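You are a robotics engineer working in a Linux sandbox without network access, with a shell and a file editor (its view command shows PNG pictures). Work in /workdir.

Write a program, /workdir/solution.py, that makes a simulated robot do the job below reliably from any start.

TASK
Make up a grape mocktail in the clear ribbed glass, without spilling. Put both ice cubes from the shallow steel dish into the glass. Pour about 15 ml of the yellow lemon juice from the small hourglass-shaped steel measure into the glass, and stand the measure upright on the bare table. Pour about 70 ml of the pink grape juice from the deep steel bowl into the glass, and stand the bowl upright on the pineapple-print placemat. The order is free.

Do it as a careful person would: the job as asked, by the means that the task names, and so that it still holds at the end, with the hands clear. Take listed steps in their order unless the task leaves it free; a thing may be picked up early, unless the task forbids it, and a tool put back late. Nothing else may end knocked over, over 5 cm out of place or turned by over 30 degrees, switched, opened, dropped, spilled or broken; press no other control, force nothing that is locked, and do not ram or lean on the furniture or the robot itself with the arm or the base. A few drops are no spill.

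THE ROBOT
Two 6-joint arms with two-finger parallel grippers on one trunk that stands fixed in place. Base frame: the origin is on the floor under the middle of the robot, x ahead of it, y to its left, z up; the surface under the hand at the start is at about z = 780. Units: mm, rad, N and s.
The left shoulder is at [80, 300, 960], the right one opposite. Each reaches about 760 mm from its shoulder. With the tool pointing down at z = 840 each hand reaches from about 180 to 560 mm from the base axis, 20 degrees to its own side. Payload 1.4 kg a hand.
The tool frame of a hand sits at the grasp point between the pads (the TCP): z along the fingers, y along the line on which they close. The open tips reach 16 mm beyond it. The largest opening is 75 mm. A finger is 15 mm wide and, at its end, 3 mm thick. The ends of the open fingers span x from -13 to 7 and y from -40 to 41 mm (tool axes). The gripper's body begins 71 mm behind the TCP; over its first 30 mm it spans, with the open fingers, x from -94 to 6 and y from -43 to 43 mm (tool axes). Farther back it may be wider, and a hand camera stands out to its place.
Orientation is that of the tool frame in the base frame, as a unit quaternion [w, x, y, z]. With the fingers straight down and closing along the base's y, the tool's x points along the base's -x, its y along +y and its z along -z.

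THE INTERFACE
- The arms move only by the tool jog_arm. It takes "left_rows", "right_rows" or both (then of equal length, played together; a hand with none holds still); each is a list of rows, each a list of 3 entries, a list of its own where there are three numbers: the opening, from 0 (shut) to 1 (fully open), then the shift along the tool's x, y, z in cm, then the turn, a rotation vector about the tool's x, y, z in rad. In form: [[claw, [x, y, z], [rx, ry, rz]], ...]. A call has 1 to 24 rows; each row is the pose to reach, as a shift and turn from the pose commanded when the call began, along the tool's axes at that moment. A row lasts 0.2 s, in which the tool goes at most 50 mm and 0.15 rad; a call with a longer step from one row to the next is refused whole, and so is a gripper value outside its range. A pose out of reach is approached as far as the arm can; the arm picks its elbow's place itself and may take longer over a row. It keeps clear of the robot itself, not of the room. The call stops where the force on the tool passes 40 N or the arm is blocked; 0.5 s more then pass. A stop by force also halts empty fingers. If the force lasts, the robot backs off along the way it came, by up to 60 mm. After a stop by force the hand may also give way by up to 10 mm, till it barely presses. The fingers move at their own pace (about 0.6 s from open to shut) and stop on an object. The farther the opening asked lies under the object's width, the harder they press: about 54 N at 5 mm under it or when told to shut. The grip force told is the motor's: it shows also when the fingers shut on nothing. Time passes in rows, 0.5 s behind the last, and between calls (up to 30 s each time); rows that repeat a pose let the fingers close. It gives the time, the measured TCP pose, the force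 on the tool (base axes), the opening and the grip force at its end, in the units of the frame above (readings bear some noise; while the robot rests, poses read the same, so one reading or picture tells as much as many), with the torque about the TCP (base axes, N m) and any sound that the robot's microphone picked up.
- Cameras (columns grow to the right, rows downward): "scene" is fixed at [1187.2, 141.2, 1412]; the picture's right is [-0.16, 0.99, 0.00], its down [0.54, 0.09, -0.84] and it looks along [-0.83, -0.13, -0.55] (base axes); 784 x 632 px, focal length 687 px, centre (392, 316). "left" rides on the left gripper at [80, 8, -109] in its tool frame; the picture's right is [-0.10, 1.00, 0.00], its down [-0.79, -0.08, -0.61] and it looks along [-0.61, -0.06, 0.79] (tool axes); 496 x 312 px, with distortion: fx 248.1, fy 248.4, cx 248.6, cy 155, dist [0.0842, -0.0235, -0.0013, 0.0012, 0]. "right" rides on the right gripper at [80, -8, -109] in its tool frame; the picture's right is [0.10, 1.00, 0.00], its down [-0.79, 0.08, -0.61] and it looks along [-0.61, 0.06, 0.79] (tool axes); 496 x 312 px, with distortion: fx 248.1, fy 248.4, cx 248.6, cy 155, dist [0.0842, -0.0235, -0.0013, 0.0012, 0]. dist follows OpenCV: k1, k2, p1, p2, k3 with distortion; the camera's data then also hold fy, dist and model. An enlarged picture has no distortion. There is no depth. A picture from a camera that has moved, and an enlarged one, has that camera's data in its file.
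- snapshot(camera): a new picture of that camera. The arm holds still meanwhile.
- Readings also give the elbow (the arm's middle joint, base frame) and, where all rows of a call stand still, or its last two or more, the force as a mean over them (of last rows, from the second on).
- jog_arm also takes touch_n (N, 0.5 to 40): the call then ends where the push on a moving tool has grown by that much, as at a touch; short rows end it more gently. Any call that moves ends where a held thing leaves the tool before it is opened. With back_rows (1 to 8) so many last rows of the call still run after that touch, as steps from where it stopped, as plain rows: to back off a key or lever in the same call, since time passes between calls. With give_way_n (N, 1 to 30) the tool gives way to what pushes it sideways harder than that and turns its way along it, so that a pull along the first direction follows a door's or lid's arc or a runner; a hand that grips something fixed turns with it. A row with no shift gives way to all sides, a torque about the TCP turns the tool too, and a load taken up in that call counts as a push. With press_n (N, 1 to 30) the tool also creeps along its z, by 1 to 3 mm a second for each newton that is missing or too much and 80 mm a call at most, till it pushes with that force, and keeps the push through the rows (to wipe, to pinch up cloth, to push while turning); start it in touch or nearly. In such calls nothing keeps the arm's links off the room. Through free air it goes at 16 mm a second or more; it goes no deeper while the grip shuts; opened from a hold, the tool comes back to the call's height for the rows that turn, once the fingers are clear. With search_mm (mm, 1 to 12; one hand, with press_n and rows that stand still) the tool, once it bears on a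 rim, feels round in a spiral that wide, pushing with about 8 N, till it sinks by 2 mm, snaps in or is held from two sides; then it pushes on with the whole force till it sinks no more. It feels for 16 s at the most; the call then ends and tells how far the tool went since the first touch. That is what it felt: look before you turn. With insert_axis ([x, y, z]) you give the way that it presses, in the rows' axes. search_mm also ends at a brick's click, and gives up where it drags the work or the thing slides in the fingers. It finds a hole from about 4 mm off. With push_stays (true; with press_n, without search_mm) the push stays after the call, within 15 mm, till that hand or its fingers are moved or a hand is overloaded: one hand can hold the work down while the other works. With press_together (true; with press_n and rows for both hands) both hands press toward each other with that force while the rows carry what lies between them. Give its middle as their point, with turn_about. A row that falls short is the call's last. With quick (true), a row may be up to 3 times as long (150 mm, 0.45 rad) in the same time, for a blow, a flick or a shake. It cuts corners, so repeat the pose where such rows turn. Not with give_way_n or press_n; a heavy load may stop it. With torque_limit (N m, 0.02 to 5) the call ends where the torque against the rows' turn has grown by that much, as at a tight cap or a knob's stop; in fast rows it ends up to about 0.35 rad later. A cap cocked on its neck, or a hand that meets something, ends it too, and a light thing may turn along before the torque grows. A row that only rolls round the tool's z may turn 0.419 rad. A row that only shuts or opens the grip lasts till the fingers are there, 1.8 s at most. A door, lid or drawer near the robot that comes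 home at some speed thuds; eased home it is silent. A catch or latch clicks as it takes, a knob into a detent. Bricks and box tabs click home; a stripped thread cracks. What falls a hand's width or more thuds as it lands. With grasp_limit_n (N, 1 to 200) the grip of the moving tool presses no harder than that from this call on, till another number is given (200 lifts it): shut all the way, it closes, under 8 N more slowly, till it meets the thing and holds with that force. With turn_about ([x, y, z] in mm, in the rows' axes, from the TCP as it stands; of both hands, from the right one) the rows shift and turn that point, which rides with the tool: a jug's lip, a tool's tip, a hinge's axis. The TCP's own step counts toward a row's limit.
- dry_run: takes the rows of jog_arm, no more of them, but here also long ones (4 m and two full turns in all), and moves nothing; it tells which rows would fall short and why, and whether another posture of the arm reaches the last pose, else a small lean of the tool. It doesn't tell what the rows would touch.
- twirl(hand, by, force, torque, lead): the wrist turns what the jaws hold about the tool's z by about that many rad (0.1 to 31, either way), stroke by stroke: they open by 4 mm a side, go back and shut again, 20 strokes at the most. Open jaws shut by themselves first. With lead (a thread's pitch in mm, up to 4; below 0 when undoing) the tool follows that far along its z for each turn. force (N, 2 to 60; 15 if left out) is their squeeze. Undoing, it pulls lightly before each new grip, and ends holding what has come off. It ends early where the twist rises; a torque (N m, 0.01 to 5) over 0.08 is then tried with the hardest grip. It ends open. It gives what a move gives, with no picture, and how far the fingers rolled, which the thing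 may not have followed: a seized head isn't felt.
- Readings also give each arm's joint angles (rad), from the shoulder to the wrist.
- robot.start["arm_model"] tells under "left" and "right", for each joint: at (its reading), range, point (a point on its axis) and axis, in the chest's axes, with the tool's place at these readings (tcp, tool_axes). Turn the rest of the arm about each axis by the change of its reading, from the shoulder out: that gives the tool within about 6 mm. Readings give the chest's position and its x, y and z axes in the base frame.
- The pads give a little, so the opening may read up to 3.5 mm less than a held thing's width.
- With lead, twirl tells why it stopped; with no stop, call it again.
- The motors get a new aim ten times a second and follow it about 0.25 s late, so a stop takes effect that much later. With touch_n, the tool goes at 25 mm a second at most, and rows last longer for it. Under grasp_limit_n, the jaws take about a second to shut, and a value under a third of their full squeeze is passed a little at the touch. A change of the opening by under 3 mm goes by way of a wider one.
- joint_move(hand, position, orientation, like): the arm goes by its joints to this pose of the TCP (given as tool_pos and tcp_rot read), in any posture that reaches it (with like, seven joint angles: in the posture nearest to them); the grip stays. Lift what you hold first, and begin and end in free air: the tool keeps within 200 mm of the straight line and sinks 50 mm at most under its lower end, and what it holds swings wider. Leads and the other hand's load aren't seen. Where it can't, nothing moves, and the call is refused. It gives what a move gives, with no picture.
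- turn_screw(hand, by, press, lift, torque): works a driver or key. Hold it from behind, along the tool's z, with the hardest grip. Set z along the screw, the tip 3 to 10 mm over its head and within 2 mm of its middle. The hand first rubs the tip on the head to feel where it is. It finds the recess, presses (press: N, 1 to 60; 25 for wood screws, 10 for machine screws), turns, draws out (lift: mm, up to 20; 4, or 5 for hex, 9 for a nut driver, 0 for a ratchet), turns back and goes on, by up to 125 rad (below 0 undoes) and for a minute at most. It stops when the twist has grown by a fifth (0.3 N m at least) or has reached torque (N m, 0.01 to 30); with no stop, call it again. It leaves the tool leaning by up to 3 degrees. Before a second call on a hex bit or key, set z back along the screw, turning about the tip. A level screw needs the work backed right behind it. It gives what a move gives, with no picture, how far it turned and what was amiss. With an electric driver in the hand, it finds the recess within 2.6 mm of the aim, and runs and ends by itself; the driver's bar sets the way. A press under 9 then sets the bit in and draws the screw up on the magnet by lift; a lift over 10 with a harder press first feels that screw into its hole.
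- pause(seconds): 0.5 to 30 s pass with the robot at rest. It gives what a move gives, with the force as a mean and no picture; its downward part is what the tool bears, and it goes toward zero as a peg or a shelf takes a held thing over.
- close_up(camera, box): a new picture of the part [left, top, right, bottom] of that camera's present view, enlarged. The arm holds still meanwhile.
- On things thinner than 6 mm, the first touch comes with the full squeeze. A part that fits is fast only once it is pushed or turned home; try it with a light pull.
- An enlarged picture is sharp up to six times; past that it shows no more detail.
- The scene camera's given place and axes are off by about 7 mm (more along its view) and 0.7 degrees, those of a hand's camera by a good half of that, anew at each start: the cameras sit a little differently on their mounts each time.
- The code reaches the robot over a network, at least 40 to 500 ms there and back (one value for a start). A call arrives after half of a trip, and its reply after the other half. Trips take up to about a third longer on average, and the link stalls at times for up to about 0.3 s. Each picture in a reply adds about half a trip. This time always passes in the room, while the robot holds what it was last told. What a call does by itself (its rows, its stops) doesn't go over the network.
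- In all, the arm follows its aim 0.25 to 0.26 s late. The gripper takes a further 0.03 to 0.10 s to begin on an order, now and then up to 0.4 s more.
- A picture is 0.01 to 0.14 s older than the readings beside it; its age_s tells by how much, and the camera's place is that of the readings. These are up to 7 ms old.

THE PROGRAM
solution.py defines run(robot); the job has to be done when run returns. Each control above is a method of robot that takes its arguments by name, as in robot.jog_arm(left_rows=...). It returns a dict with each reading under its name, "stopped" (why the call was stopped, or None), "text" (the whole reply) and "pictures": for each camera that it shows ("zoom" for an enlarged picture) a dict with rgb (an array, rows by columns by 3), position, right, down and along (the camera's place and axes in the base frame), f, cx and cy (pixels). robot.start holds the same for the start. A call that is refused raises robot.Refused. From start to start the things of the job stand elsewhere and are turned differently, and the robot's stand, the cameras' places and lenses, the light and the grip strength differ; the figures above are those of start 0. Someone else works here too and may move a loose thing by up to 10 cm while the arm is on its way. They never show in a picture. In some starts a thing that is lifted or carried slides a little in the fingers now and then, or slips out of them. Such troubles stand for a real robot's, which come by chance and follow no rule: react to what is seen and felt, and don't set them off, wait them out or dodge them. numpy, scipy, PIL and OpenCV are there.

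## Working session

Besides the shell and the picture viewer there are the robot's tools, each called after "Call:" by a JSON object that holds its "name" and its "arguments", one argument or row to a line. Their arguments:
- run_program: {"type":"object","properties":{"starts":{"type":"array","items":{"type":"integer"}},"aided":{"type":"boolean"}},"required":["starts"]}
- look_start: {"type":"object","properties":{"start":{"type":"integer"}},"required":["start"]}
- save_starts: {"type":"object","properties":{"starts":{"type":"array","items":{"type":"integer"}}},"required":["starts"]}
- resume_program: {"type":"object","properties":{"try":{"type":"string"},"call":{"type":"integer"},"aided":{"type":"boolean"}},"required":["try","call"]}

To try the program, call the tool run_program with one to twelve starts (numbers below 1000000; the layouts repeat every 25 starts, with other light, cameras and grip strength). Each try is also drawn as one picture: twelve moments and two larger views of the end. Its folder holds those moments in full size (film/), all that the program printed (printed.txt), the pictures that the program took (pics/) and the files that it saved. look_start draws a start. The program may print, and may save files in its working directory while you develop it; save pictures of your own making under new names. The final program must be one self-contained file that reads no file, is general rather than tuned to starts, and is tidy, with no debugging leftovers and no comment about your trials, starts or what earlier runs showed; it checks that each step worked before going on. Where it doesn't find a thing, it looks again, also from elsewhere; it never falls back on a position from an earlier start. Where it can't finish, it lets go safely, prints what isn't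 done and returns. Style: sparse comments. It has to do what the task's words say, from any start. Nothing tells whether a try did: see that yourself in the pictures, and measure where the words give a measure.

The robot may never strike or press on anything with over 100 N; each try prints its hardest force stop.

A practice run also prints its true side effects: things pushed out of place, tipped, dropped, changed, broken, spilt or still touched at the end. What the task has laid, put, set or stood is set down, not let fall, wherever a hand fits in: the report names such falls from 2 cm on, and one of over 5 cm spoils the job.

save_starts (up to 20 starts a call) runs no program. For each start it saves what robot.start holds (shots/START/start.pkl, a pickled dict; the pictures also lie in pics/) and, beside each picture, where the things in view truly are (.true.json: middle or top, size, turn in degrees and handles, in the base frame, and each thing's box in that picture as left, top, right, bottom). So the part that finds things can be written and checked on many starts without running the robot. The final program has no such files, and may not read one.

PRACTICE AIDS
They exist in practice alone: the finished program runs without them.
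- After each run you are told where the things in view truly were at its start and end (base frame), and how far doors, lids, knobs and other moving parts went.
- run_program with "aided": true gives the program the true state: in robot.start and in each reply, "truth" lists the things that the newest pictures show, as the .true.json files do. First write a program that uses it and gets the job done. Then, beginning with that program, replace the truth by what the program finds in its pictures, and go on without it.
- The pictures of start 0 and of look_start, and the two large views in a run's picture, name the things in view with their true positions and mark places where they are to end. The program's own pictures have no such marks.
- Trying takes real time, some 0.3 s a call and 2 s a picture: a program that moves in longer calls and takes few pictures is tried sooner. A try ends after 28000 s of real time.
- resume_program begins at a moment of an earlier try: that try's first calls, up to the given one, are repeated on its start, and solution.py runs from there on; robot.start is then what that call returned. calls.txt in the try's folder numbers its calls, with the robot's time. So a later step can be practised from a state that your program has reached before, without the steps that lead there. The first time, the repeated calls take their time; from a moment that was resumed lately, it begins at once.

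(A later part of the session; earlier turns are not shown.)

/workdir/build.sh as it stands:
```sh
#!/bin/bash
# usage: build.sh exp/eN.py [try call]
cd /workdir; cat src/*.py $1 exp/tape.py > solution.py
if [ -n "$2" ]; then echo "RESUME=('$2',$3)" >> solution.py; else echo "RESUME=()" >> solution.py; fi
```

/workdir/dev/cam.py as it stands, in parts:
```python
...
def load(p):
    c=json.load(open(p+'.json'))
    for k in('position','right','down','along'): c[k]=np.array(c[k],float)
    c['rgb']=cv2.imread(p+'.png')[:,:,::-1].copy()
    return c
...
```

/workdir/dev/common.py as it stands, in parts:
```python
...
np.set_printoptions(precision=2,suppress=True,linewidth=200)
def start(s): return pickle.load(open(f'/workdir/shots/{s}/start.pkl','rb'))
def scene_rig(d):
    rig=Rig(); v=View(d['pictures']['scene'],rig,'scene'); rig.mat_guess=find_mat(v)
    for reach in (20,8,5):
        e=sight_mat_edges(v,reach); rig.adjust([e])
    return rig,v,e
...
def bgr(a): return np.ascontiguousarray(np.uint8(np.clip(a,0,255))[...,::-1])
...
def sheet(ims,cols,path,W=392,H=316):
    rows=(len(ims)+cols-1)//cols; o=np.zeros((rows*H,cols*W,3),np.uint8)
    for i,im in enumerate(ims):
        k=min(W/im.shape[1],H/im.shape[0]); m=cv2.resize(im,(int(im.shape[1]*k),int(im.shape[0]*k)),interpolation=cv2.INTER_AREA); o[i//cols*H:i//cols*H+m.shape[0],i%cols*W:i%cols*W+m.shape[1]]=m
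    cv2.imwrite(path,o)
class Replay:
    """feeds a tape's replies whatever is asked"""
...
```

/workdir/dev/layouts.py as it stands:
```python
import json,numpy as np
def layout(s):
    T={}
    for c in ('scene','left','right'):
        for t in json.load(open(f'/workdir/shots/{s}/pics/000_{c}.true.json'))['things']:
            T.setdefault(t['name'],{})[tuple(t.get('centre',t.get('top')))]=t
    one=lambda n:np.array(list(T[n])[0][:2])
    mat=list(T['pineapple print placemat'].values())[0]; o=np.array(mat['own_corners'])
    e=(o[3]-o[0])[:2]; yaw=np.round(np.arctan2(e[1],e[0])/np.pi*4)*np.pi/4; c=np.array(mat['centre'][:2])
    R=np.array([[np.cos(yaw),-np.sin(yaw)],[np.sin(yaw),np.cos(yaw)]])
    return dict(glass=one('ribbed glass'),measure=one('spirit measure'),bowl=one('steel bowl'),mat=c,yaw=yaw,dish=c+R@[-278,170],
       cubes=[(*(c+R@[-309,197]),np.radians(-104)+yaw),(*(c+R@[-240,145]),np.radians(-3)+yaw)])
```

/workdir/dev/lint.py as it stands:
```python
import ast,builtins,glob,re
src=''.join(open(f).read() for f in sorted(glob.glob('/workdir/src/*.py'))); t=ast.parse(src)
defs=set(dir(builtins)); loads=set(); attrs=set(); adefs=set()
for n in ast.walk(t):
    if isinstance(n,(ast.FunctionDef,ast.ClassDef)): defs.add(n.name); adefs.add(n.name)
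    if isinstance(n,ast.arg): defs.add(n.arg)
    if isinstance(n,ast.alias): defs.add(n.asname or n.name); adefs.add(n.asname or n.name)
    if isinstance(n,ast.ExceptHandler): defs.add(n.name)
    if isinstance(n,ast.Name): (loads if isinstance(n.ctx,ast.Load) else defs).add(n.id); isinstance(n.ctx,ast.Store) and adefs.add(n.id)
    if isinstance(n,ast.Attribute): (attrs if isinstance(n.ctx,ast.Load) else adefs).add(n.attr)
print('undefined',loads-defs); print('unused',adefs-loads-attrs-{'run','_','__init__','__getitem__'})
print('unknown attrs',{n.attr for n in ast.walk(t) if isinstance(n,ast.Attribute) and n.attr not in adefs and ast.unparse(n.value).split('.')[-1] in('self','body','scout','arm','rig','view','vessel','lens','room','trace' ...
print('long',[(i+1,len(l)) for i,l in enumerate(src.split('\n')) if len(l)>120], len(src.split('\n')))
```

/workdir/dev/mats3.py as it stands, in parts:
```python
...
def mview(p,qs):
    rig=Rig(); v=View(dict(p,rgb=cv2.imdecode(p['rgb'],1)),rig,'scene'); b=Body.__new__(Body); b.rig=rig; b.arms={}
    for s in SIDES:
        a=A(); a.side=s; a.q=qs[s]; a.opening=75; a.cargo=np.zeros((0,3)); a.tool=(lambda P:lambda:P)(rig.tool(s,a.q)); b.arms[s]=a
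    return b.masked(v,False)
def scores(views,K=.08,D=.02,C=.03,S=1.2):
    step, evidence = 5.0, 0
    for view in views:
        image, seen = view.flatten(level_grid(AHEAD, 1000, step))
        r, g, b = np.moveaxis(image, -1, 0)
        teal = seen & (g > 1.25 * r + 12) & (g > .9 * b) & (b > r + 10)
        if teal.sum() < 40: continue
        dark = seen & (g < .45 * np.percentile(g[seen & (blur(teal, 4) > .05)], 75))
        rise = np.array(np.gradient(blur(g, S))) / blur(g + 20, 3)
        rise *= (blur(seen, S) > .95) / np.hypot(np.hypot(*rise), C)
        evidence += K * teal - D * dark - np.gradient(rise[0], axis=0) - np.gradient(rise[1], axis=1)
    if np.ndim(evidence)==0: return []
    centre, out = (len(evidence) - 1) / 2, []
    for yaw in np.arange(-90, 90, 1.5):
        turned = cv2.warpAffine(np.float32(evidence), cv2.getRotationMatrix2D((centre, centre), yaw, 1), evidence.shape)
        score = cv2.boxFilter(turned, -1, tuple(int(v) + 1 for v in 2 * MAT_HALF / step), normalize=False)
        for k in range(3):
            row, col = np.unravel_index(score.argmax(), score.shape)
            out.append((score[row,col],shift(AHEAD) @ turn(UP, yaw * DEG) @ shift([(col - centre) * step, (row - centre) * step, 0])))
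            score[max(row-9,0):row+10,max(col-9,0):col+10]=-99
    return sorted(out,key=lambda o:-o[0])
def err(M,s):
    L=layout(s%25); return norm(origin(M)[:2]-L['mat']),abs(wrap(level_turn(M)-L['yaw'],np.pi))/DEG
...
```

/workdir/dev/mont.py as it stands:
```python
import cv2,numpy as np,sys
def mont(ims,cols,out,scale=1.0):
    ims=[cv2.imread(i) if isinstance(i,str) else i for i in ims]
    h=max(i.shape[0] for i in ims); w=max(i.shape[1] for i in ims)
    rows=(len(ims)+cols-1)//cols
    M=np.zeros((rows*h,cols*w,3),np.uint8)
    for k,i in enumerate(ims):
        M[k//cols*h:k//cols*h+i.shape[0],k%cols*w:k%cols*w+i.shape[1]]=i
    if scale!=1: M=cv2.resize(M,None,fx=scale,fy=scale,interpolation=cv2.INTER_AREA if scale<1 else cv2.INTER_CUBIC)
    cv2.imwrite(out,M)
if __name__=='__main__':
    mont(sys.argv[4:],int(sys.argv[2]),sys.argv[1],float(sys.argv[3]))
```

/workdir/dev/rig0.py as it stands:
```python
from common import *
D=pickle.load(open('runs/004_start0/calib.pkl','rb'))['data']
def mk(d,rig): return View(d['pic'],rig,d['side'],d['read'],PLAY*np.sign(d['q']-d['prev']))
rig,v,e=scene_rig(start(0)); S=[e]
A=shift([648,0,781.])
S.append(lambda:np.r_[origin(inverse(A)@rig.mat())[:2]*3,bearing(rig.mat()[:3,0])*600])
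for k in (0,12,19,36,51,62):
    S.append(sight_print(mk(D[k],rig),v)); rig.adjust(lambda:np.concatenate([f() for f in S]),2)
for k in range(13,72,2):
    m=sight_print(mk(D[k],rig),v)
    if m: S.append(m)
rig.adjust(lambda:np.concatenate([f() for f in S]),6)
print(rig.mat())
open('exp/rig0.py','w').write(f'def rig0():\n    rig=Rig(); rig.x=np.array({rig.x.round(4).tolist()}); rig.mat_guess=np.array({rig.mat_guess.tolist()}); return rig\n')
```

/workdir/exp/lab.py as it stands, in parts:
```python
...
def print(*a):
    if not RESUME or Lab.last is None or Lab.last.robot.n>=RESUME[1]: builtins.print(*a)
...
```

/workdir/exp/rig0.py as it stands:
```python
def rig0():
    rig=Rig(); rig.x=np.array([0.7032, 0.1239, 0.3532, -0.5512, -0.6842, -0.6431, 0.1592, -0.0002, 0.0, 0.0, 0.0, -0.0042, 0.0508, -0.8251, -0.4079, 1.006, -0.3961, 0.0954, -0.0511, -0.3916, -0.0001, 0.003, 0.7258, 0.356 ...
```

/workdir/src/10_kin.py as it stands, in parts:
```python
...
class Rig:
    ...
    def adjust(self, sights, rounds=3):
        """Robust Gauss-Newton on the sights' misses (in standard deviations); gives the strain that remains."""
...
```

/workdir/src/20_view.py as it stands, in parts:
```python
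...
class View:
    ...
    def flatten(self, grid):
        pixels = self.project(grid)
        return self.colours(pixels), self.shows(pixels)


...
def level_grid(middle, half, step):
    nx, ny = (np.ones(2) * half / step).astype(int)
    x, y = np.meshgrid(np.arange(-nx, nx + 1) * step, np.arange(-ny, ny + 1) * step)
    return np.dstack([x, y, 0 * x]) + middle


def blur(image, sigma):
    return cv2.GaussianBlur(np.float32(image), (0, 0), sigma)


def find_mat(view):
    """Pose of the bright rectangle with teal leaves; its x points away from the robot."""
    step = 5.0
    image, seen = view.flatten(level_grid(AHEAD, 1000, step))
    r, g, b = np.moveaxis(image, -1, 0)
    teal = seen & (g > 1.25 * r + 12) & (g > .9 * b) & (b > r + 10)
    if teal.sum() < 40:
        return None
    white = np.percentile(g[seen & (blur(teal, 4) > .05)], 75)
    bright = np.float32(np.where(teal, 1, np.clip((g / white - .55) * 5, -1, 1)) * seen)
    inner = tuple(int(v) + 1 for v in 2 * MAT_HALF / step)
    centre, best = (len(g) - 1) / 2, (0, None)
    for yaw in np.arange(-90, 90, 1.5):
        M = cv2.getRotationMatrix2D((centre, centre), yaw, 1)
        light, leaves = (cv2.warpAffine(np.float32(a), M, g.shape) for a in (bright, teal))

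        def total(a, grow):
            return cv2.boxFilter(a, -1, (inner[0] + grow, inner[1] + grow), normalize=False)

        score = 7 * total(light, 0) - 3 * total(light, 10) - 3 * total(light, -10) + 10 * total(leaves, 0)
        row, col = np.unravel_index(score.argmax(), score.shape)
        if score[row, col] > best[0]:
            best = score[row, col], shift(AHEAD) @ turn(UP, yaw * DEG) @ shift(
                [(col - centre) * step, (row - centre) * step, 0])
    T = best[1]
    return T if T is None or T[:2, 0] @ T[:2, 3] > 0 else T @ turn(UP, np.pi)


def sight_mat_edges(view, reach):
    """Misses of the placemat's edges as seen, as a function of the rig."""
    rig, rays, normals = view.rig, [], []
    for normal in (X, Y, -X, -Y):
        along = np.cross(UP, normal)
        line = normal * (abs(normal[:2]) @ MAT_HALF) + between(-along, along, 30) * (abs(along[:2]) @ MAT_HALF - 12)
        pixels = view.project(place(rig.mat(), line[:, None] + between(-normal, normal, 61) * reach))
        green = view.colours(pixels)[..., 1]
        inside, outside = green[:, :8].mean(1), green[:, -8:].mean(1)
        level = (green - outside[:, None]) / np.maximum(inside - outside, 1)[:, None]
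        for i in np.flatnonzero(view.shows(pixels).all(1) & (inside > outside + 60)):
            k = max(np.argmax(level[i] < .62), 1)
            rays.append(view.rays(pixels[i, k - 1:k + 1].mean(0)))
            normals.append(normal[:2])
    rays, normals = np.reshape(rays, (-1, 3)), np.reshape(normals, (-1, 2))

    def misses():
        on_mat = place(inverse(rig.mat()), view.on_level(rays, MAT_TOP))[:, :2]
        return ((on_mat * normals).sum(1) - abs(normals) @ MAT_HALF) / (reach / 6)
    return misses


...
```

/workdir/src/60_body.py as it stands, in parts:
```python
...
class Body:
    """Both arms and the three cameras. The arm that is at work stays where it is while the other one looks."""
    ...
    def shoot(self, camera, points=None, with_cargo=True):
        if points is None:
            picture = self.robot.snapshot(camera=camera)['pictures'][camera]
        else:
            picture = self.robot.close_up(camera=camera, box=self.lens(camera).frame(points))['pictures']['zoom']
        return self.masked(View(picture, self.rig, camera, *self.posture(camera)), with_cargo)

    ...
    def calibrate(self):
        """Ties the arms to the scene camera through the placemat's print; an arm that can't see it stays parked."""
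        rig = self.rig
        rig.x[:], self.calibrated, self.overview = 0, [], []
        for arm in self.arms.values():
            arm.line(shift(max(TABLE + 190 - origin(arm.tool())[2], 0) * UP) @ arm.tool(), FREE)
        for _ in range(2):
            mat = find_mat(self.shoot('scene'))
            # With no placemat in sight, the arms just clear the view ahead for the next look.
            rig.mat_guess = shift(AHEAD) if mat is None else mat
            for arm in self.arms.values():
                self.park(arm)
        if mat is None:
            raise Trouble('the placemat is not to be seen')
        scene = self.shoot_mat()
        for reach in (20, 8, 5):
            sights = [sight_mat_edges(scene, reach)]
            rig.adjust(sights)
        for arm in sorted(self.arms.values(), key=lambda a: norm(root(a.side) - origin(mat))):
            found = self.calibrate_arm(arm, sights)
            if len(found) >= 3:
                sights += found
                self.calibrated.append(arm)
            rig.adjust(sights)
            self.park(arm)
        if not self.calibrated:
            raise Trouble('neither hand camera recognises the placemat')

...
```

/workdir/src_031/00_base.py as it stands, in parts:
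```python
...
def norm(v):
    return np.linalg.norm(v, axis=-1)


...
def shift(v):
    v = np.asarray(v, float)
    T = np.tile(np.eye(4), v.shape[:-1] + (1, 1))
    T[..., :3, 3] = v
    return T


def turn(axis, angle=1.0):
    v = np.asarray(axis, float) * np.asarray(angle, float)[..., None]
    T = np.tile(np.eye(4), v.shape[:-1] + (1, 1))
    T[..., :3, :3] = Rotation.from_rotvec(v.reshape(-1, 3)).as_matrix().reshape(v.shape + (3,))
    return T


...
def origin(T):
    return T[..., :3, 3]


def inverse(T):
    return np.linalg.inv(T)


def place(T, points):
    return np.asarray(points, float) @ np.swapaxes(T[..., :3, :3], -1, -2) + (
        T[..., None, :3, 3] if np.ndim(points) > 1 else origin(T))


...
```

View /workdir/view/a.png

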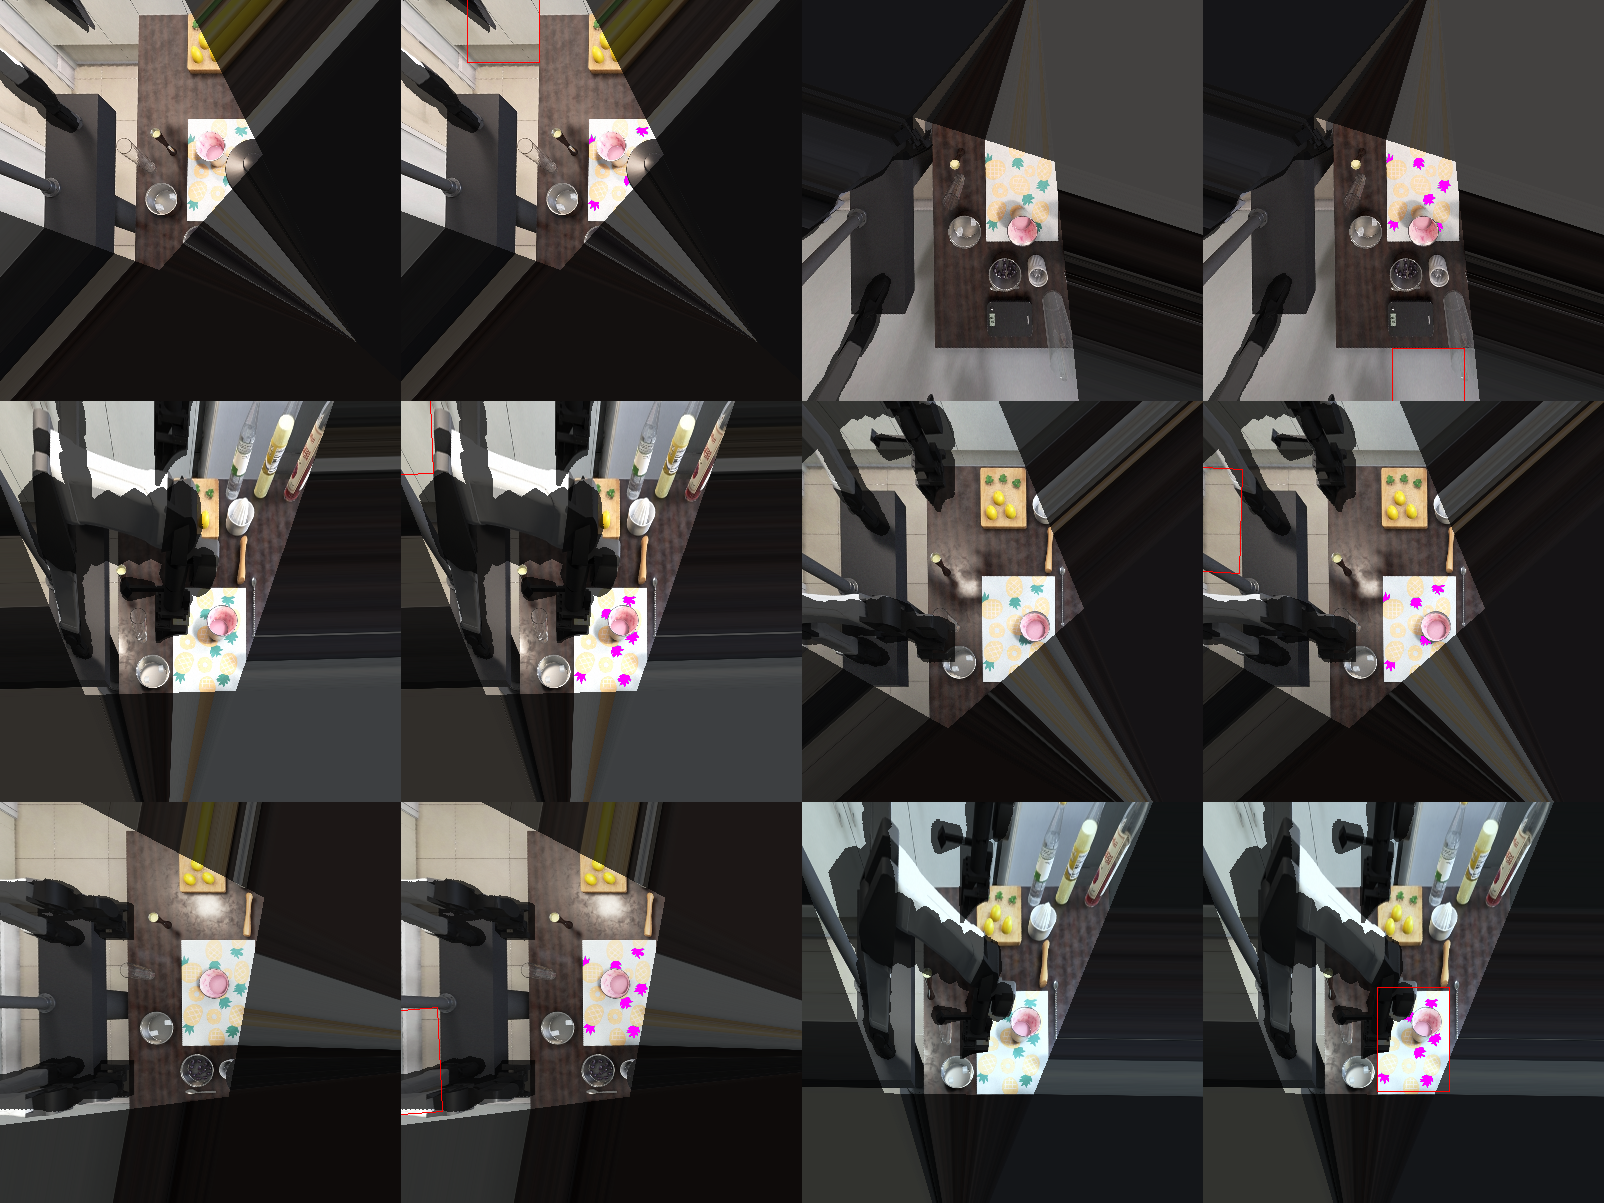

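```bash
cd /workdir/dev && python - <<'E'
s=open('mats3.py').read()
a=s.index('def scores'); b=s.index('def err')
s=s[:a]+'''def scores(views,D=.02,C=.03,S=1.2,P=1):
    step, maps = 5.0, []
    for view in views:
        image, seen = view.flatten(level_grid(AHEAD, 1000, step))
        r, g, b = np.moveaxis(image, -1, 0)
        teal = seen & (g > 1.25 * r + 12) & (g > .9 * b) & (b > r + 10)
        if teal.sum() < 40: continue
        dark = seen & (g < .45 * np.percentile(g[seen & (blur(teal, 4) > .05)], 75))
        rise = np.array(np.gradient(blur(g, S))) / blur(g + 20, 3)
        rise *= (blur(seen, S) > .95) / np.hypot(np.hypot(*rise), C)
        maps.append(np.dstack([-np.gradient(rise[0], axis=0) - np.gradient(rise[1], axis=1) - D * dark, teal/teal.sum()]))
    if not maps: return []
    centre, out = (len(g) - 1) / 2, []
    for yaw in np.arange(-90, 90, 1.5):
        turned = cv2.warpAffine(np.float32(np.mean(maps,0)), cv2.getRotationMatrix2D((centre, centre), yaw, 1), g.shape)
        score = cv2.boxFilter(turned, -1, tuple(int(v) + 1 for v in 2 * MAT_HALF / step), normalize=False,borderType=cv2.BORDER_CONSTANT).prod(-1)
        for k in range(3):
            row, col = np.unravel_index(score.argmax(), score.shape)
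            out.append((score[row,col],shift(AHEAD) @ turn(UP, yaw * DEG) @ shift([(col - centre) * step, (row - centre) * step, 0])))
            score[max(row-9,0):row+10,max(col-9,0):col+10]=-99
    return sorted(out,key=lambda o:-o[0])
'''+s[b:]
open('mats3.py','w').write(s)
E
(OMP_NUM_THREADS=1 python mats3.py > /tmp/a.txt &  OMP_NUM_THREADS=1 python mats3.py C=.05,D=.04 > /tmp/b.txt; wait); cat /tmp/a.txt /tmp/b.txt
```

```text
margin 15 (141, '0') [165.71  31.56   0.  ]
margin 26 (141, 'both') [152.95  31.84   0.  ]
margin 27 (166, '1') [161.18   9.63   1.5 ]
margin 31 (66, '0') [176.97  10.85   0.  ]
margin 37 (166, 'both') [171.45   9.63   1.5 ]
margin 38 (141, '1') [141.68  31.84   0.  ]
margin 45 (57, '1') [150.45  12.81   0.  ]
margin 45 (66, 'both') [186.22  10.85   0.  ]
margin 45 (29, '0') [157.96   5.83   0.  ]
margin 46 (413, '0') [180.94   9.6    0.  ]
err (516, '0') [246.65  31.1    1.5 ] margin 83
err (148, '0') [296.09  43.86   0.  ] margin 130
err (148, '1') [297.85  43.86   0.  ] margin 128
err (148, 'both') [296.97  43.86   0.  ] margin 129
err (26, '1') [234.07  28.56   1.5 ] margin 92
err (91, '0') [244.21  38.66   0.  ] margin 119
err (31, '0') [243.79  22.56   1.5 ] margin 134
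err (31, '1') [243.4   22.56   1.5 ] margin 134
err (31, 'both') [243.59  22.56   1.5 ] margin 134
err (31, '0') [243.55  22.56   1.5 ] margin 134
332 [ 48.59 106.55] [141.68 158.02 231.71]
margin 17 (141, '0') [150.3   31.56   0.  ]
margin 22 (141, 'both') [134.86  31.56   0.  ]
margin 28 (166, '1') [144.7    8.48   0.  ]
margin 30 (141, '1') [122.34  31.84   0.  ]
margin 31 (66, '0') [163.09  10.85   0.  ]
margin 37 (166, 'both') [153.86   8.48   0.  ]
margin 44 (66, 'both') [171.54  10.85   0.  ]
margin 45 (29, '0') [152.79   5.39   0.  ]
margin 45 (29, 'both') [152.95   5.39   0.  ]
margin 46 (29, '1') [153.11   5.39   0.  ]
err (148, '0') [283.54  43.86   0.  ] margin 138
err (148, '1') [285.88  43.86   0.  ] margin 137
err (148, 'both') [284.71  43.86   0.  ] margin 137
err (516, '0') [239.01  26.83   1.5 ] margin 90
err (91, '0') [229.81  38.66   0.  ] margin 131
err (31, '0') [231.66  22.56   1.5 ] margin 124
err (31, '1') [230.76  22.56   1.5 ] margin 123
err (31, 'both') [231.21  22.56   1.5 ] margin 123
err (31, '0') [231.18  22.56   1.5 ] margin 123
err (39, '0') [216.94  21.26   1.5 ] margin 122
332 [ 49.34 114.36] [122.34 151.41 224.17]
```

```bash
cd /workdir/dev && sed -i 's/rise = np.array(np.gradient(blur(g, S))) \/ blur(g + 20, 3)/rise = np.array(np.gradient(blur(g, S) - blur(g, P))) \/ blur(g + 20, 3)/' mats3.py && (OMP_NUM_THREADS=1 python mats3.py P=5,C=.02 | head -8 > /tmp/a.txt &  OMP_NUM_THREADS=1 python mats3.py P=8,C=.025,S=1.5 > /tmp/b.txt; wait); cat /tmp/a.txt; echo; cat /tmp/b.txt
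```

```text
margin 22 (141, '1') [122.52  35.57   1.5 ]
margin 28 (141, 'both') [137.76  35.57   1.5 ]
margin 36 (141, '0') [154.59  31.56   0.  ]
margin 42 (166, '1') [151.38   8.48   0.  ]
margin 46 (29, '0') [156.28   5.39   0.  ]
margin 46 (29, 'both') [156.38   5.39   0.  ]
margin 46 (29, '1') [156.47   5.39   0.  ]
margin 47 (57, '1') [150.61  12.81   0.  ]

margin 25 (141, '1') [121.62  31.84   0.  ]
margin 27 (141, 'both') [137.03  35.57   1.5 ]
margin 31 (141, '0') [154.2   35.57   1.5 ]
margin 40 (166, '1') [150.08   8.48   0.  ]
margin 43 (29, '0') [153.82   5.83   0.  ]
margin 44 (29, 'both') [153.89   5.83   0.  ]
margin 44 (29, '1') [153.95   5.83   0.  ]
margin 45 (29, '0') [153.52   5.83   0.  ]
margin 46 (57, '1') [149.42  12.81   0.  ]
margin 46 (57, 'both') [147.99  12.81   0.  ]
err (141, '0') [154.2   35.57   1.5 ] margin 31
err (141, 'both') [137.03  35.57   1.5 ] margin 27
err (516, '0') [242.92  31.1    1.5 ] margin 116
err (148, '0') [283.19  43.86   0.  ] margin 187
err (148, '1') [284.34  43.86   0.  ] margin 188
err (148, 'both') [283.76  43.86   0.  ] margin 188
err (91, '0') [228.46  38.66   0.  ] margin 144
err (31, '0') [239.5   22.56   1.5 ] margin 133
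err (31, '1') [239.23  22.56   1.5 ] margin 133
err (31, 'both') [239.37  22.56   1.5 ] margin 133
332 [ 52.21 128.1 ] [121.62 153.79 227.34]
```

```bash
cd /workdir && cp -r src src_036 && python - <<'E'
p='src/20_view.py'; s=open(p).read()
a=s.index('def find_mat(view):'); b=s.index('def sight_mat_edges')
s=s[:a]+'''def mat_signs(view, step):
    """Two maps of the table; over an area they sum to its length of bright border and its share of teal leaves."""
    image, seen = view.flatten(level_grid(AHEAD, 1000, step))
    r, g, b = np.moveaxis(image, -1, 0)
    teal = seen & (g > 1.25 * r + 12) & (g > .9 * b) & (b > r + 10)
    if teal.sum() < 40:
        return np.zeros(g.shape + (2,))
    dark = seen & (g < .45 * np.percentile(g[seen & (blur(teal, 4) > .05)], 75))
    rise = np.gradient(blur(g, 1.2) - blur(g, 5)) / blur(g + 20, 3)
    rise *= (blur(seen, 1.2) > .95) / np.hypot(np.hypot(*rise), .02)
    return np.dstack([-np.gradient(rise[0], axis=0) - np.gradient(rise[1], axis=1) - .02 * dark, teal / teal.sum()])


def find_mat(views, step=5.0):
    """Pose of the bright rectangle with teal leaves; its x points away from the robot."""
    signs = np.float32(sum(mat_signs(view, step) for view in views))
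    centre, best = (len(signs) - 1) / 2, (0, None)
    for yaw in np.arange(-90, 90, 1.5):
        turned = cv2.warpAffine(signs, cv2.getRotationMatrix2D((centre, centre), yaw, 1), signs.shape[:2])
        score = cv2.blur(turned, [int(v) + 1 for v in 2 * MAT_HALF / step], borderType=cv2.BORDER_CONSTANT).prod(-1)
        row, col = np.unravel_index(score.argmax(), score.shape)
        if score[row, col] > best[0]:
            best = score[row, col], shift(AHEAD) @ turn(UP, yaw * DEG) @ shift(
                [(col - centre) * step, (row - centre) * step, 0])
    T = best[1]
    return T if T is None or T[:2, 0] @ T[:2, 3] > 0 else T @ turn(UP, np.pi)


'''+s[b:]
open(p,'w').write(s)
p='src/60_body.py'; s=open(p).read()
s=s.replace("""        rig = self.rig
        rig.x[:], self.calibrated, self.overview = 0, [], []
""","""        rig, views = self.rig, []
        rig.x[:], self.calibrated, self.overview = 0, [], []
""").replace("""            mat = find_mat(self.shoot('scene'))
""","""            views.append(self.shoot('scene'))
            mat = find_mat(views)
""")
open(p,'w').write(s)
E
sed -i 's/rig.mat_guess=find_mat(v)/rig.mat_guess=find_mat([v])/' dev/common.py
cd dev && cat > mats5.py <<'E'
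from mats3 import *
res=[];teals=[]
for s,ps in pickle.load(open('matset.pkl','rb')):
    vs=[mview(*p) for p in ps]; M=find_mat(vs); v=vs[-1]; rig=v.rig; rig.mat_guess=M
    image,seen=v.flatten(place(M,level_grid(0,MAT_HALF,5).reshape(-1,3))[None]); r,g,b=np.moveaxis(image,-1,0)
    t=[int((seen&(g>k*r+12)&(g>.9*b)&(b>r+10)).sum()) for k in (1.1,1.25,1.35)]
    image,seen=v.flatten(level_grid(AHEAD,1000,5)); r,g,b=np.moveaxis(image,-1,0)
    teals.append((round(t[1]/t[0],2),s,t,[int((seen&(g>k*r+12)&(g>.9*b)&(b>r+10)).sum())-n for k,n in zip((1.1,1.25),t)]))
    for reach in (20,8,5):
        e=sight_mat_edges(v,reach); rig.adjust([e])
    m=e()*5/6
    res.append((s,len(m),np.median(abs(m)),(abs(m)<1.5).sum(),norm(origin(rig.mat()-M)),*err(rig.mat(),s),norm(rig.x)))
res=np.array(res); print('start n med good moved err yaw chi')
for k,sg in ((3,1),(2,-1),(4,-1),(5,-1),(7,-1)): print(res[np.argsort(sg*res[:,k])[:5]])
print(sorted(teals)[:6]); print(sorted(teals,key=lambda t:-t[3][1])[:6])
E
OMP_NUM_THREADS=1 python mats5.py
```

```text
start n med good moved err yaw chi
[[166.    33.     0.11  32.     8.99   0.61   0.18   0.83]
 [141.    36.     0.19  36.    25.88  12.71   0.19   2.  ]
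 [306.    44.     0.18  44.     8.81   1.97   0.27   0.39]
 [ 58.    57.     0.14  54.     0.44   2.2    0.45   0.65]
 [  4.    54.     0.15  54.     2.86  11.3    0.07   0.16]]
[[324.    84.     0.24  84.    16.1    4.69   0.04   2.06]
 [ 12.   110.     0.23 110.    19.21   6.2    0.26   1.46]
 [ 52.    86.     0.22  86.     9.8    4.69   0.26   1.41]
 [ 27.   118.     0.21 118.    12.98   8.24   0.23   1.28]
 [131.    80.     0.21  80.    14.42   2.33   0.02   1.11]]
[[148.   106.     0.11 105.    42.     2.68   0.09   2.51]
 [303.    95.     0.16  94.    34.26   9.73   0.01   2.03]
 [ 24.    81.     0.21  81.    29.6    6.67   0.23   2.94]
 [ 24.    81.     0.18  81.    29.39   6.37   0.24   2.91]
 [141.    36.     0.19  36.    25.88  12.71   0.19   2.  ]]
[[ 55.   120.     0.16 120.    13.22  20.61   0.54   1.59]
 [ 23.    58.     0.06  58.    14.04  20.     0.51   1.6 ]
 [ 23.    57.     0.08  57.    18.6   19.34   0.52   1.69]
 [ 34.    59.     0.18  59.    12.2   19.09   0.08   1.69]
 [ 34.    56.     0.19  56.    12.12  18.9    0.08   1.7 ]]
[[ 24.    81.     0.21  81.    29.6    6.67   0.23   2.94]
 [ 24.    81.     0.18  81.    29.39   6.37   0.24   2.91]
 [148.   106.     0.11 105.    42.     2.68   0.09   2.51]
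 [ 63.   103.     0.12 103.    12.61   2.46   0.14   2.43]
 [ 39.    84.     0.13  84.    16.19   9.76   0.3    2.35]]
[(0.24, 141, [354, 86, 46], [10, -2]), (0.26, 321, [1974, 513, 481], [341, 20]), (0.35, 66, [414, 143, 92], [6, -6]), (0.39, 166, [405, 157, 87], [2, 6]), (0.73, 317, [277, 201, 159], [11, 1]), (0.76, 303, [245, 185, 120], [5, 5])]
[(0.26, 321, [1974, 513, 481], [341, 20]), (0.9, 566, [418, 376, 358], [1, 11]), (0.9, 313, [480, 433, 419], [3, 9]), (0.87, 302, [465, 403, 385], [14, 8]), (0.9, 191, [424, 380, 356], [-1, 7]), (0.39, 166, [405, 157, 87], [2, 6])]
```

```bash
cd /workdir/dev && cat > mats6.py <<'E'
from mats3 import *
teals=[]
for s,ps in pickle.load(open('matset.pkl','rb')):
    vs=[mview(*p) for p in ps]; M=find_mat(vs); v=vs[-1]
    G=level_grid(AHEAD,1000,5); image,seen=v.flatten(G); on=(abs(place(inverse(M),G)[...,:2])<MAT_HALF+10).all(-1)
    r,g,b=np.moveaxis(image/np.percentile(image[seen],97,axis=0),-1,0)
    t=[seen&(g>k*r+.05)&(g>.9*b)&(b>r+.04) for k in (1.05,1.14,1.25)]
    teals.append((s,[int((a&on).sum()) for a in t],[int((a&~on).sum()) for a in t],round(float((seen&on).sum()/seen.sum()),2),np.percentile(g[seen&on],[10,50]).round(2)))
for key in (lambda t:t[1][1],lambda t:-t[1][1],lambda t:-t[2][1]/t[1][1],lambda t:t[3],lambda t:t[4][1]):
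    for t in sorted(teals,key=key)[:4]: print(t)
    print()
E
OMP_NUM_THREADS=1 python mats6.py
```

```text
(71, [240, 216, 191], [0, 0, 0], 0.11, array([0.32, 0.92]))
(317, [286, 229, 184], [13, 1, 1], 0.18, array([0.56, 0.95]))
(303, [362, 246, 201], [1, 0, 0], 0.14, array([0.18, 0.91]))
(4, [303, 273, 255], [33, 0, 0], 0.1, array([0.61, 0.96]))

(324, [697, 626, 580], [12, 0, 0], 0.12, array([0.63, 0.95]))
(39, [687, 624, 571], [0, 0, 0], 0.13, array([0.59, 0.95]))
(39, [686, 622, 572], [0, 0, 0], 0.12, array([0.62, 0.96]))
(148, [690, 618, 560], [2, 0, 0], 0.12, array([0.75, 0.97]))

(321, [566, 515, 485], [15, 8, 5], 0.18, array([0.4 , 0.92]))
(32, [536, 489, 452], [8, 7, 4], 0.12, array([0.67, 0.95]))
(32, [536, 491, 451], [9, 7, 5], 0.11, array([0.7 , 0.97]))
(57, [436, 404, 370], [7, 3, 3], 0.1, array([0.68, 0.98]))

(191, [459, 421, 392], [0, 0, 0], 0.09, array([0.44, 0.95]))
(23, [327, 287, 267], [0, 0, 0], 0.09, array([0.73, 0.97]))
(13, [368, 327, 294], [0, 0, 0], 0.09, array([0.67, 0.97]))
(16, [366, 344, 318], [0, 0, 0], 0.09, array([0.42, 1.  ]))

(308, [512, 464, 436], [2, 0, 0], 0.15, array([0.53, 0.9 ]))
(131, [643, 575, 523], [5, 1, 0], 0.13, array([0.57, 0.91]))
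(303, [362, 246, 201], [1, 0, 0], 0.14, array([0.18, 0.91]))
(71, [240, 216, 191], [0, 0, 0], 0.11, array([0.32, 0.92]))
```

```bash
cd /workdir && python - <<'E'
p='src/20_view.py'; s=open(p).read()
a=s.index('    r, g, b = np.moveaxis(image, -1, 0)\n    teal'); b=s.index('def find_mat')
s=s[:a]+'''    r, g, b = np.moveaxis(image / np.percentile(image[seen] + 1, 97, axis=0), -1, 0)
    teal, dark = seen & (g > 1.14 * r + .05) & (g > .9 * b) & (b > r + .04), seen & (g < .42)
    rise = np.gradient(blur(g, 1.2) - blur(g, 5)) / blur(g + .08, 3)
    rise *= (blur(seen, 1.2) > .95) / np.hypot(np.hypot(*rise), .02)
    border = -np.gradient(rise[0], axis=0) - np.gradient(rise[1], axis=1)
    return np.dstack([border - .02 * dark, teal]) * (teal.sum() > 40)


'''+s[b:]
s=s.replace("Two maps of the table; over an area they sum to its length of bright border and its share of teal leaves.","Two maps of the table; summed over an area they give its length of bright border and its teal leaves.")
open(p,'w').write(s)
E
cd dev && sed -i '/teals.append/d; /^print(sorted(teals)/d' mats5.py && OMP_NUM_THREADS=1 python mats5.py; cd ..; sed -n 70,200p src/30_find.py
```

```text
start n med good moved err yaw chi
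[[166.    33.     0.11  32.     8.99   0.61   0.18   0.83]
 [141.    36.     0.19  36.    25.88  12.71   0.19   2.  ]
 [306.    44.     0.21  44.     4.09   1.73   0.28   0.37]
 [ 58.    57.     0.14  54.     0.44   2.2    0.45   0.65]
 [  4.    54.     0.15  54.     2.86  11.3    0.07   0.16]]
[[324.    84.     0.24  84.    16.1    4.69   0.04   2.06]
 [ 12.   110.     0.23 110.    19.21   6.2    0.26   1.46]
 [ 52.    86.     0.22  86.     9.8    4.69   0.26   1.41]
 [306.    44.     0.21  44.     4.09   1.73   0.28   0.37]
 [ 27.   118.     0.21 118.    12.98   8.24   0.23   1.28]]
[[148.   106.     0.11 105.    42.     2.68   0.09   2.51]
 [303.    95.     0.16  94.    34.26   9.73   0.01   2.03]
 [ 24.    81.     0.21  81.    29.6    6.67   0.23   2.94]
 [ 24.    81.     0.18  81.    29.39   6.37   0.24   2.91]
 [141.    36.     0.19  36.    25.88  12.71   0.19   2.  ]]
[[ 55.   120.     0.16 120.    15.28  20.58   0.53   1.62]
 [ 23.    58.     0.06  58.    14.04  20.     0.51   1.6 ]
 [ 23.    57.     0.08  57.    18.6   19.34   0.52   1.69]
 [ 34.    59.     0.18  59.    12.2   19.09   0.08   1.69]
 [ 34.    56.     0.19  56.    12.12  18.9    0.08   1.7 ]]
[[ 24.    81.     0.21  81.    29.6    6.67   0.23   2.94]
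 [ 24.    81.     0.18  81.    29.39   6.37   0.24   2.91]
 [148.   106.     0.11 105.    42.     2.68   0.09   2.51]
 [ 63.   103.     0.13 103.    11.91   2.55   0.16   2.44]
 [ 39.    84.     0.13  84.    16.19   9.76   0.3    2.35]]
    rng = np.random.default_rng(0)
    traces = [Trace(view, contour, poses(np.zeros(count))) for view in views]
    x = rng.normal(size=(4 * crowd, count)) * rng.uniform(.1, 1.3, (4 * crowd, 1))
    for width in widths:
        fit = sum(trace.strength(poses(x), width) @ trace.weights for trace in traces)
        best = x[np.argsort(.22 * (x * x).sum(1) - fit)[:crowd // 20]]
        a, b, c = best[rng.integers(0, len(best), (3, crowd))]
        x = np.vstack([best, a + (b - c) * rng.uniform(0, .8, (crowd, 1)) + rng.normal(size=a.shape) * width / 25])
    return best[0]


def fit_standing(view, vessel, spot):
    """The rim's middle near a spot, and how well the view bears it out."""
    def poses(x):
        return shift(spot + x @ [4 * X, 4 * Y])

    pose = poses(climb([view], vessel.rim, poses, 2, np.geomspace(.8, .2, 4), 200))
    return origin(pose), Trace(view, vessel.rim, pose).support(.5)


def fit_slip(views, vessel, tool, grip):
    """The pose of a held vessel, which may have slid and swung between the fingers."""
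    def poses(x):
        return tool @ small_move(x.clip(-3, 3) * [3.5, 2.5, 3.5, .03, .14, .03]) @ inverse(grip)

    return poses(climb(views, vessel.contour, poses, 6, np.geomspace(1.6, .3, 14), 1000))


def fit_slide(views, vessel, tool, grip):
    """Like fit_slip, for a vessel that may have slid as far as the fingertips and tilted there."""
    def poses(x):
        move = small_move(x.clip(-2.5, 2.5) * [7, 4, 7, .17, .17, .17])
        return tool @ shift(tips) @ move @ shift(sunk - tips) @ inverse(grip)

    fits, tips = [], 12 * UP
    for sunk in np.outer([8, 20, 32], -unit(grip[2, :3] * [1, 0, 1])):
        fits.append(poses(climb(views, vessel.contour, poses, 6, np.geomspace(3, .4, 24), 1500)))
    return max(fits, key=lambda pose: sum(Trace(view, vessel.contour, pose).support(.6) for view in views))


def fit_finely(views, vessel, rough, side):
    """A held vessel's pose near a rough one; None if that is in doubt or rests on its own hand's view alone."""
    def poses(x):
        return rough @ shift(middle) @ small_move(x @ np.diag([1, 1, 1, .02, .02, 0])[:5]) @ shift(-middle)

    middle, traces = -vessel.height / 2 * UP, []
    for view in views:
        x = climb([view], vessel.contour, lambda x: poses(1.2 * x), 5, np.geomspace(.7, .1, 12), 400)
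        trace = Trace(view, vessel.contour, poses(1.2 * x))
        if trace.support(.3) > .5:
            traces.append((trace, np.sqrt(trace.weights) * (trace.strength(trace.pose, .3) > .3)))
    if all(trace.view.camera == side for trace, _ in traces):
        return None

    # Each camera may be placed a little wrongly, but the shape in its picture holds all the same.
    def misses(x):
        return np.concatenate([x[:5] / 4, x[5:] / 1.5] + [
            trace.misses(poses(x[:5]), offset) * weights / .5
            for offset, (trace, weights) in zip(x[5:].reshape(-1, 3), traces)])

    fit = least_squares(misses, np.zeros(5 + 3 * len(traces)), loss='soft_l1')
    doubts = np.sqrt(np.diag(inverse(fit.jac.T @ fit.jac + 1e-6 * np.eye(len(fit.x)))))
    return poses(fit.x[:5]) if (doubts[:5] < [2.3, 2.3, 2.3, .7, .7]).all() else None


def least_slip(views, vessel, rough, tool, grip):
    """Of the poses that look like a rough one in the views, the one that is nearest to the old grip."""
    def poses(x):
        return tool @ small_move(x * [1.5, 1.5, 2, .02, .045, .02]) @ inverse(grip)

    def misses(x):
        return np.concatenate([x] + [trace.misses(poses(x)) * np.sqrt(trace.weights) for trace in traces])

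    traces = [Trace(view, vessel.contour, rough) for view in views]
    return poses(least_squares(misses, np.zeros(6)).x)


def shore_support(view, vessel, pose, depths):
    """How well the view shows the juice's edge somewhere between two depths under a vessel's rim."""
    return max(Trace(view, partial(vessel.shore, depth), pose).support(.4) for depth in np.arange(*depths, .5))


def rim_spots(views, vessel, middle, half, allowed, count=6):
    ring = vessel.ring(240)
    spots = outline_spots(views, [(ring, heading(bearing(ring)))], np.r_[middle[:2], vessel.top], half, 1.5, count,
                          allowed)
    return [spot for spot, _ in spots]


def holds_grapes(sightings):
    """Whether the inside of a dish is speckled and purple rather than smooth and grey."""
    speckle, green = [], []
    for view, at in sightings:
        image, seen = view.flatten(level_grid(np.r_[at[:2], TABLE + 18], 39, 1.5))
        tone = np.log(blur(image.mean(-1), 1) + 10)
        speckle += [*abs(tone - blur(tone, 5))[seen]]
        green += [*(2 * image[..., 1] / (image[..., 0] + image[..., 2] + 1))[seen]]
    return bool(green) and np.median(speckle) - .1 > np.median(green) - .97


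def looks_like_ice(view, pose):
    """Whether a supposed cube has a pale top, and edges on at least three sides."""
    trace = Trace(view, cube_contour, pose)
    sides = (trace.points @ heading(around(4)).T > CUBE / 2 - 1) * trace.weights[:, None]
    strengths = trace.strength(pose, .6) @ sides / np.maximum(sides.sum(0), 1)
    top, _ = view.flatten(level_grid(origin(pose), 8, 1))
    return np.sort(strengths)[1] > .35 and np.percentile(top.min(-1), 25) > 125


def find_cubes(view, middle, half, allowed, count=8):
    """Likely cubes whose tops are level with the middle, the likeliest first, as (support, pose)."""
    yaws = np.arange(9) * 10 * DEG
    side, along = combinations(around(4), np.linspace(-9, 9, 19))
    squares = [((CUBE / 2 - .6) * heading(side + yaw) + along[:, None] * heading(side + yaw + np.pi / 2),
                heading(side + yaw)) for yaw in yaws]
    found = []
    for spot, k in outline_spots([view], squares, middle, half, 1.0, count, allowed):
        def poses(x):
            return shift(spot + x[..., :2] @ [3 * X, 3 * Y]) @ turn(UP, yaws[k] + x[..., 2] * 8 * DEG)

        pose = poses(climb([view], cube_contour, poses, 3, np.geomspace(1.2, .4, 5), 120))
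        found.append((Trace(view, cube_contour, pose).support(.6), pose))
    found.sort(key=lambda cube: -cube[0])
    return [cube for i, cube in enumerate(found)
            if all(norm(origin(cube[1]) - origin(better[1])) > CUBE - 3 for better in found[:i])]
```

```bash
cd /workdir/dev && python - <<'E'
from common import *
import os
S=sorted(int(d) for d in os.listdir('/workdir/shots') if int(d)>300); ims=[]
for s in S:
    im=bgr(start(s)['pictures']['scene']['rgb']); cv2.putText(im,str(s),(10,70),0,2.4,(0,0,255),6); ims.append(im)
sheet(ims,8,'/workdir/view/a.png',250,202)
E
```

```text
(no output)
```

View /workdir/view/a.png

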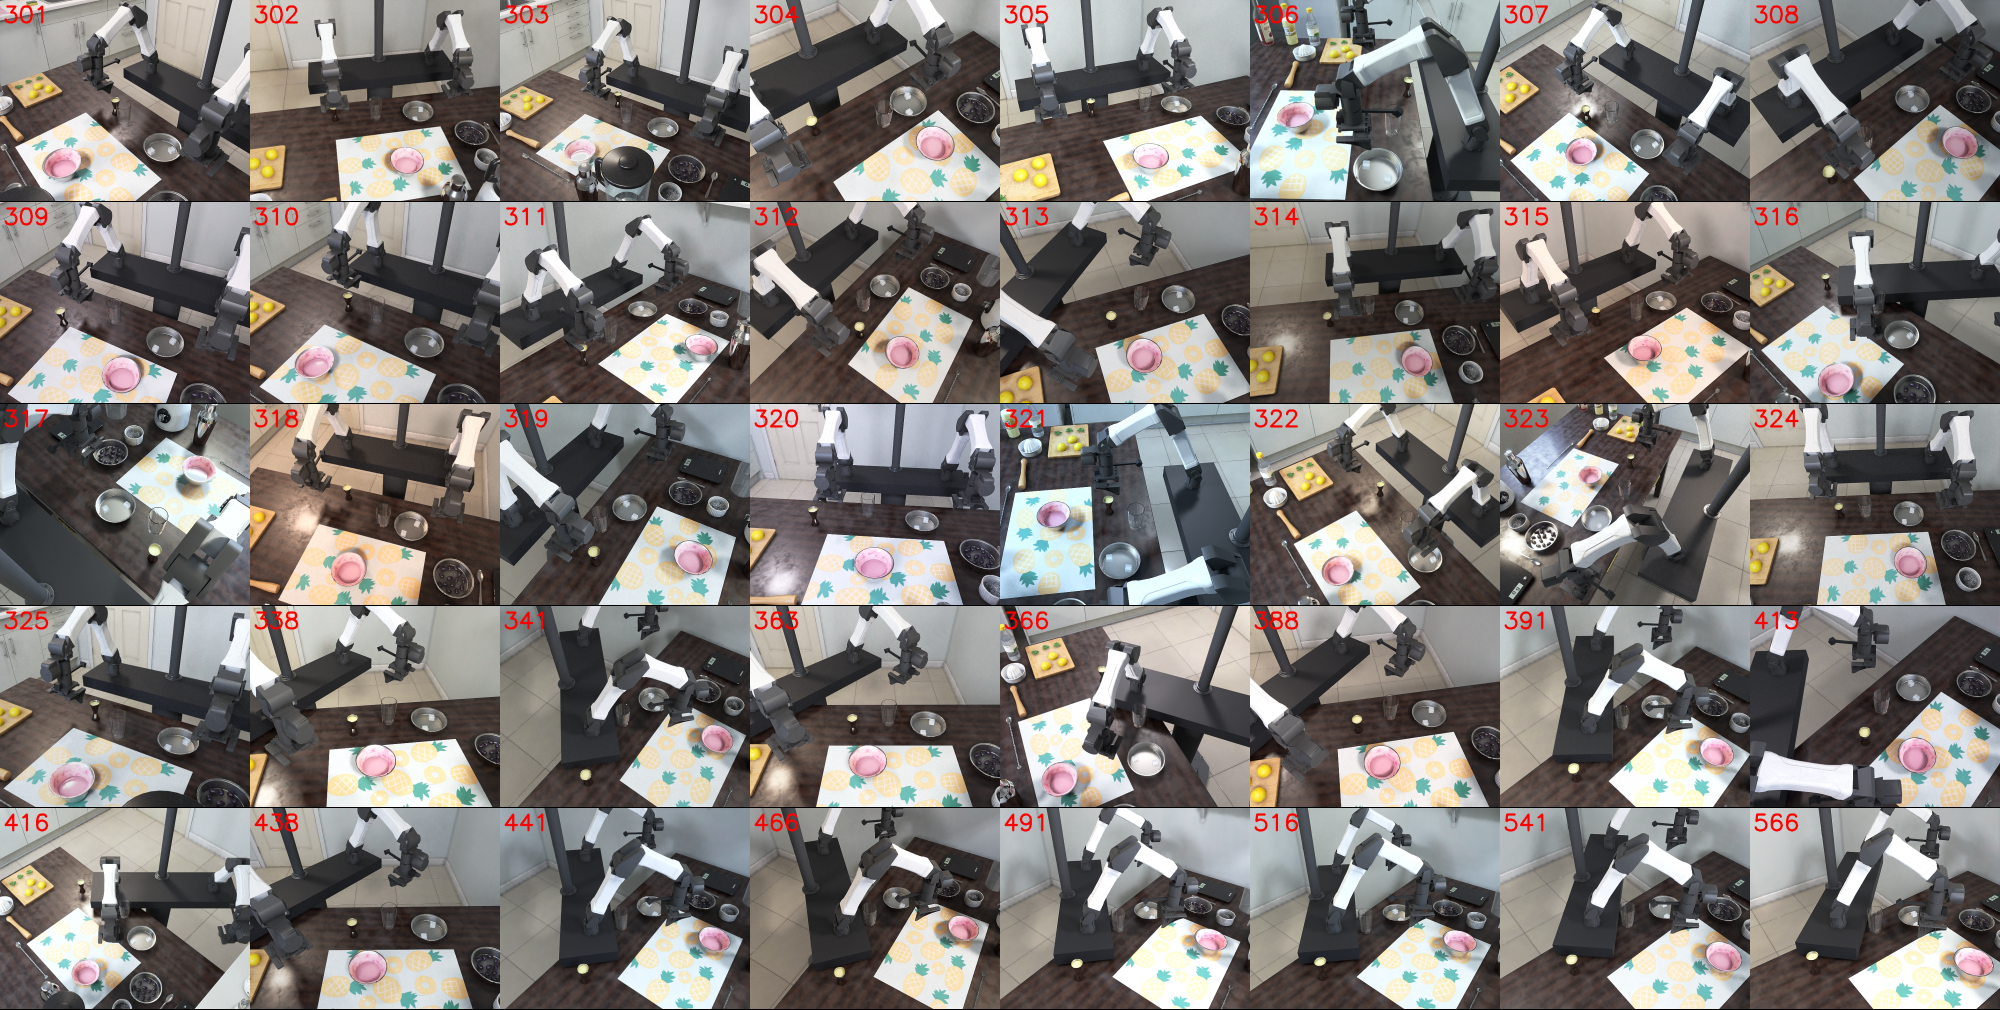

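```bash
cd /workdir && ./build.sh exp/log.py && python dev/lint.py; cd dev && python - <<'E'
from common import *
# smoke test of the calibration code on a tape
class Stop(BaseException): pass
R=Replay('034_start143'); job=Job(R)
def stop(*a,**k): raise Stop
Body.calibrate_arm=stop
try: job.body.calibrate()
except Stop: print(origin(job.rig.mat()),layout(143%25)['mat'])
E
```

```text
undefined set()
unused set()
unknown attrs set()
long [] 1878Traceback (most recent call last):
  File "<stdin>", line 7, in <module>
  File "/workdir/src/60_body.py", line 147, in calibrate
    views.append(self.shoot('scene'))
                 ~~~~~~~~~~^^^^^^^^^
  File "/workdir/src/60_body.py", line 93, in shoot
    picture = self.robot.snapshot(camera=camera)['pictures'][camera]
              ~~~~~~~~~~~~~~~~~~~^^^^^^^^^^^^^^^
  File "/workdir/dev/common.py", line 64, in call
    assert s.T[s.n][0]==name,(s.n,s.T[s.n][0],name)
           ^^^^^^^^^^^^^^^^^
AssertionError: (3, 'jog_arm', 'snapshot')
```

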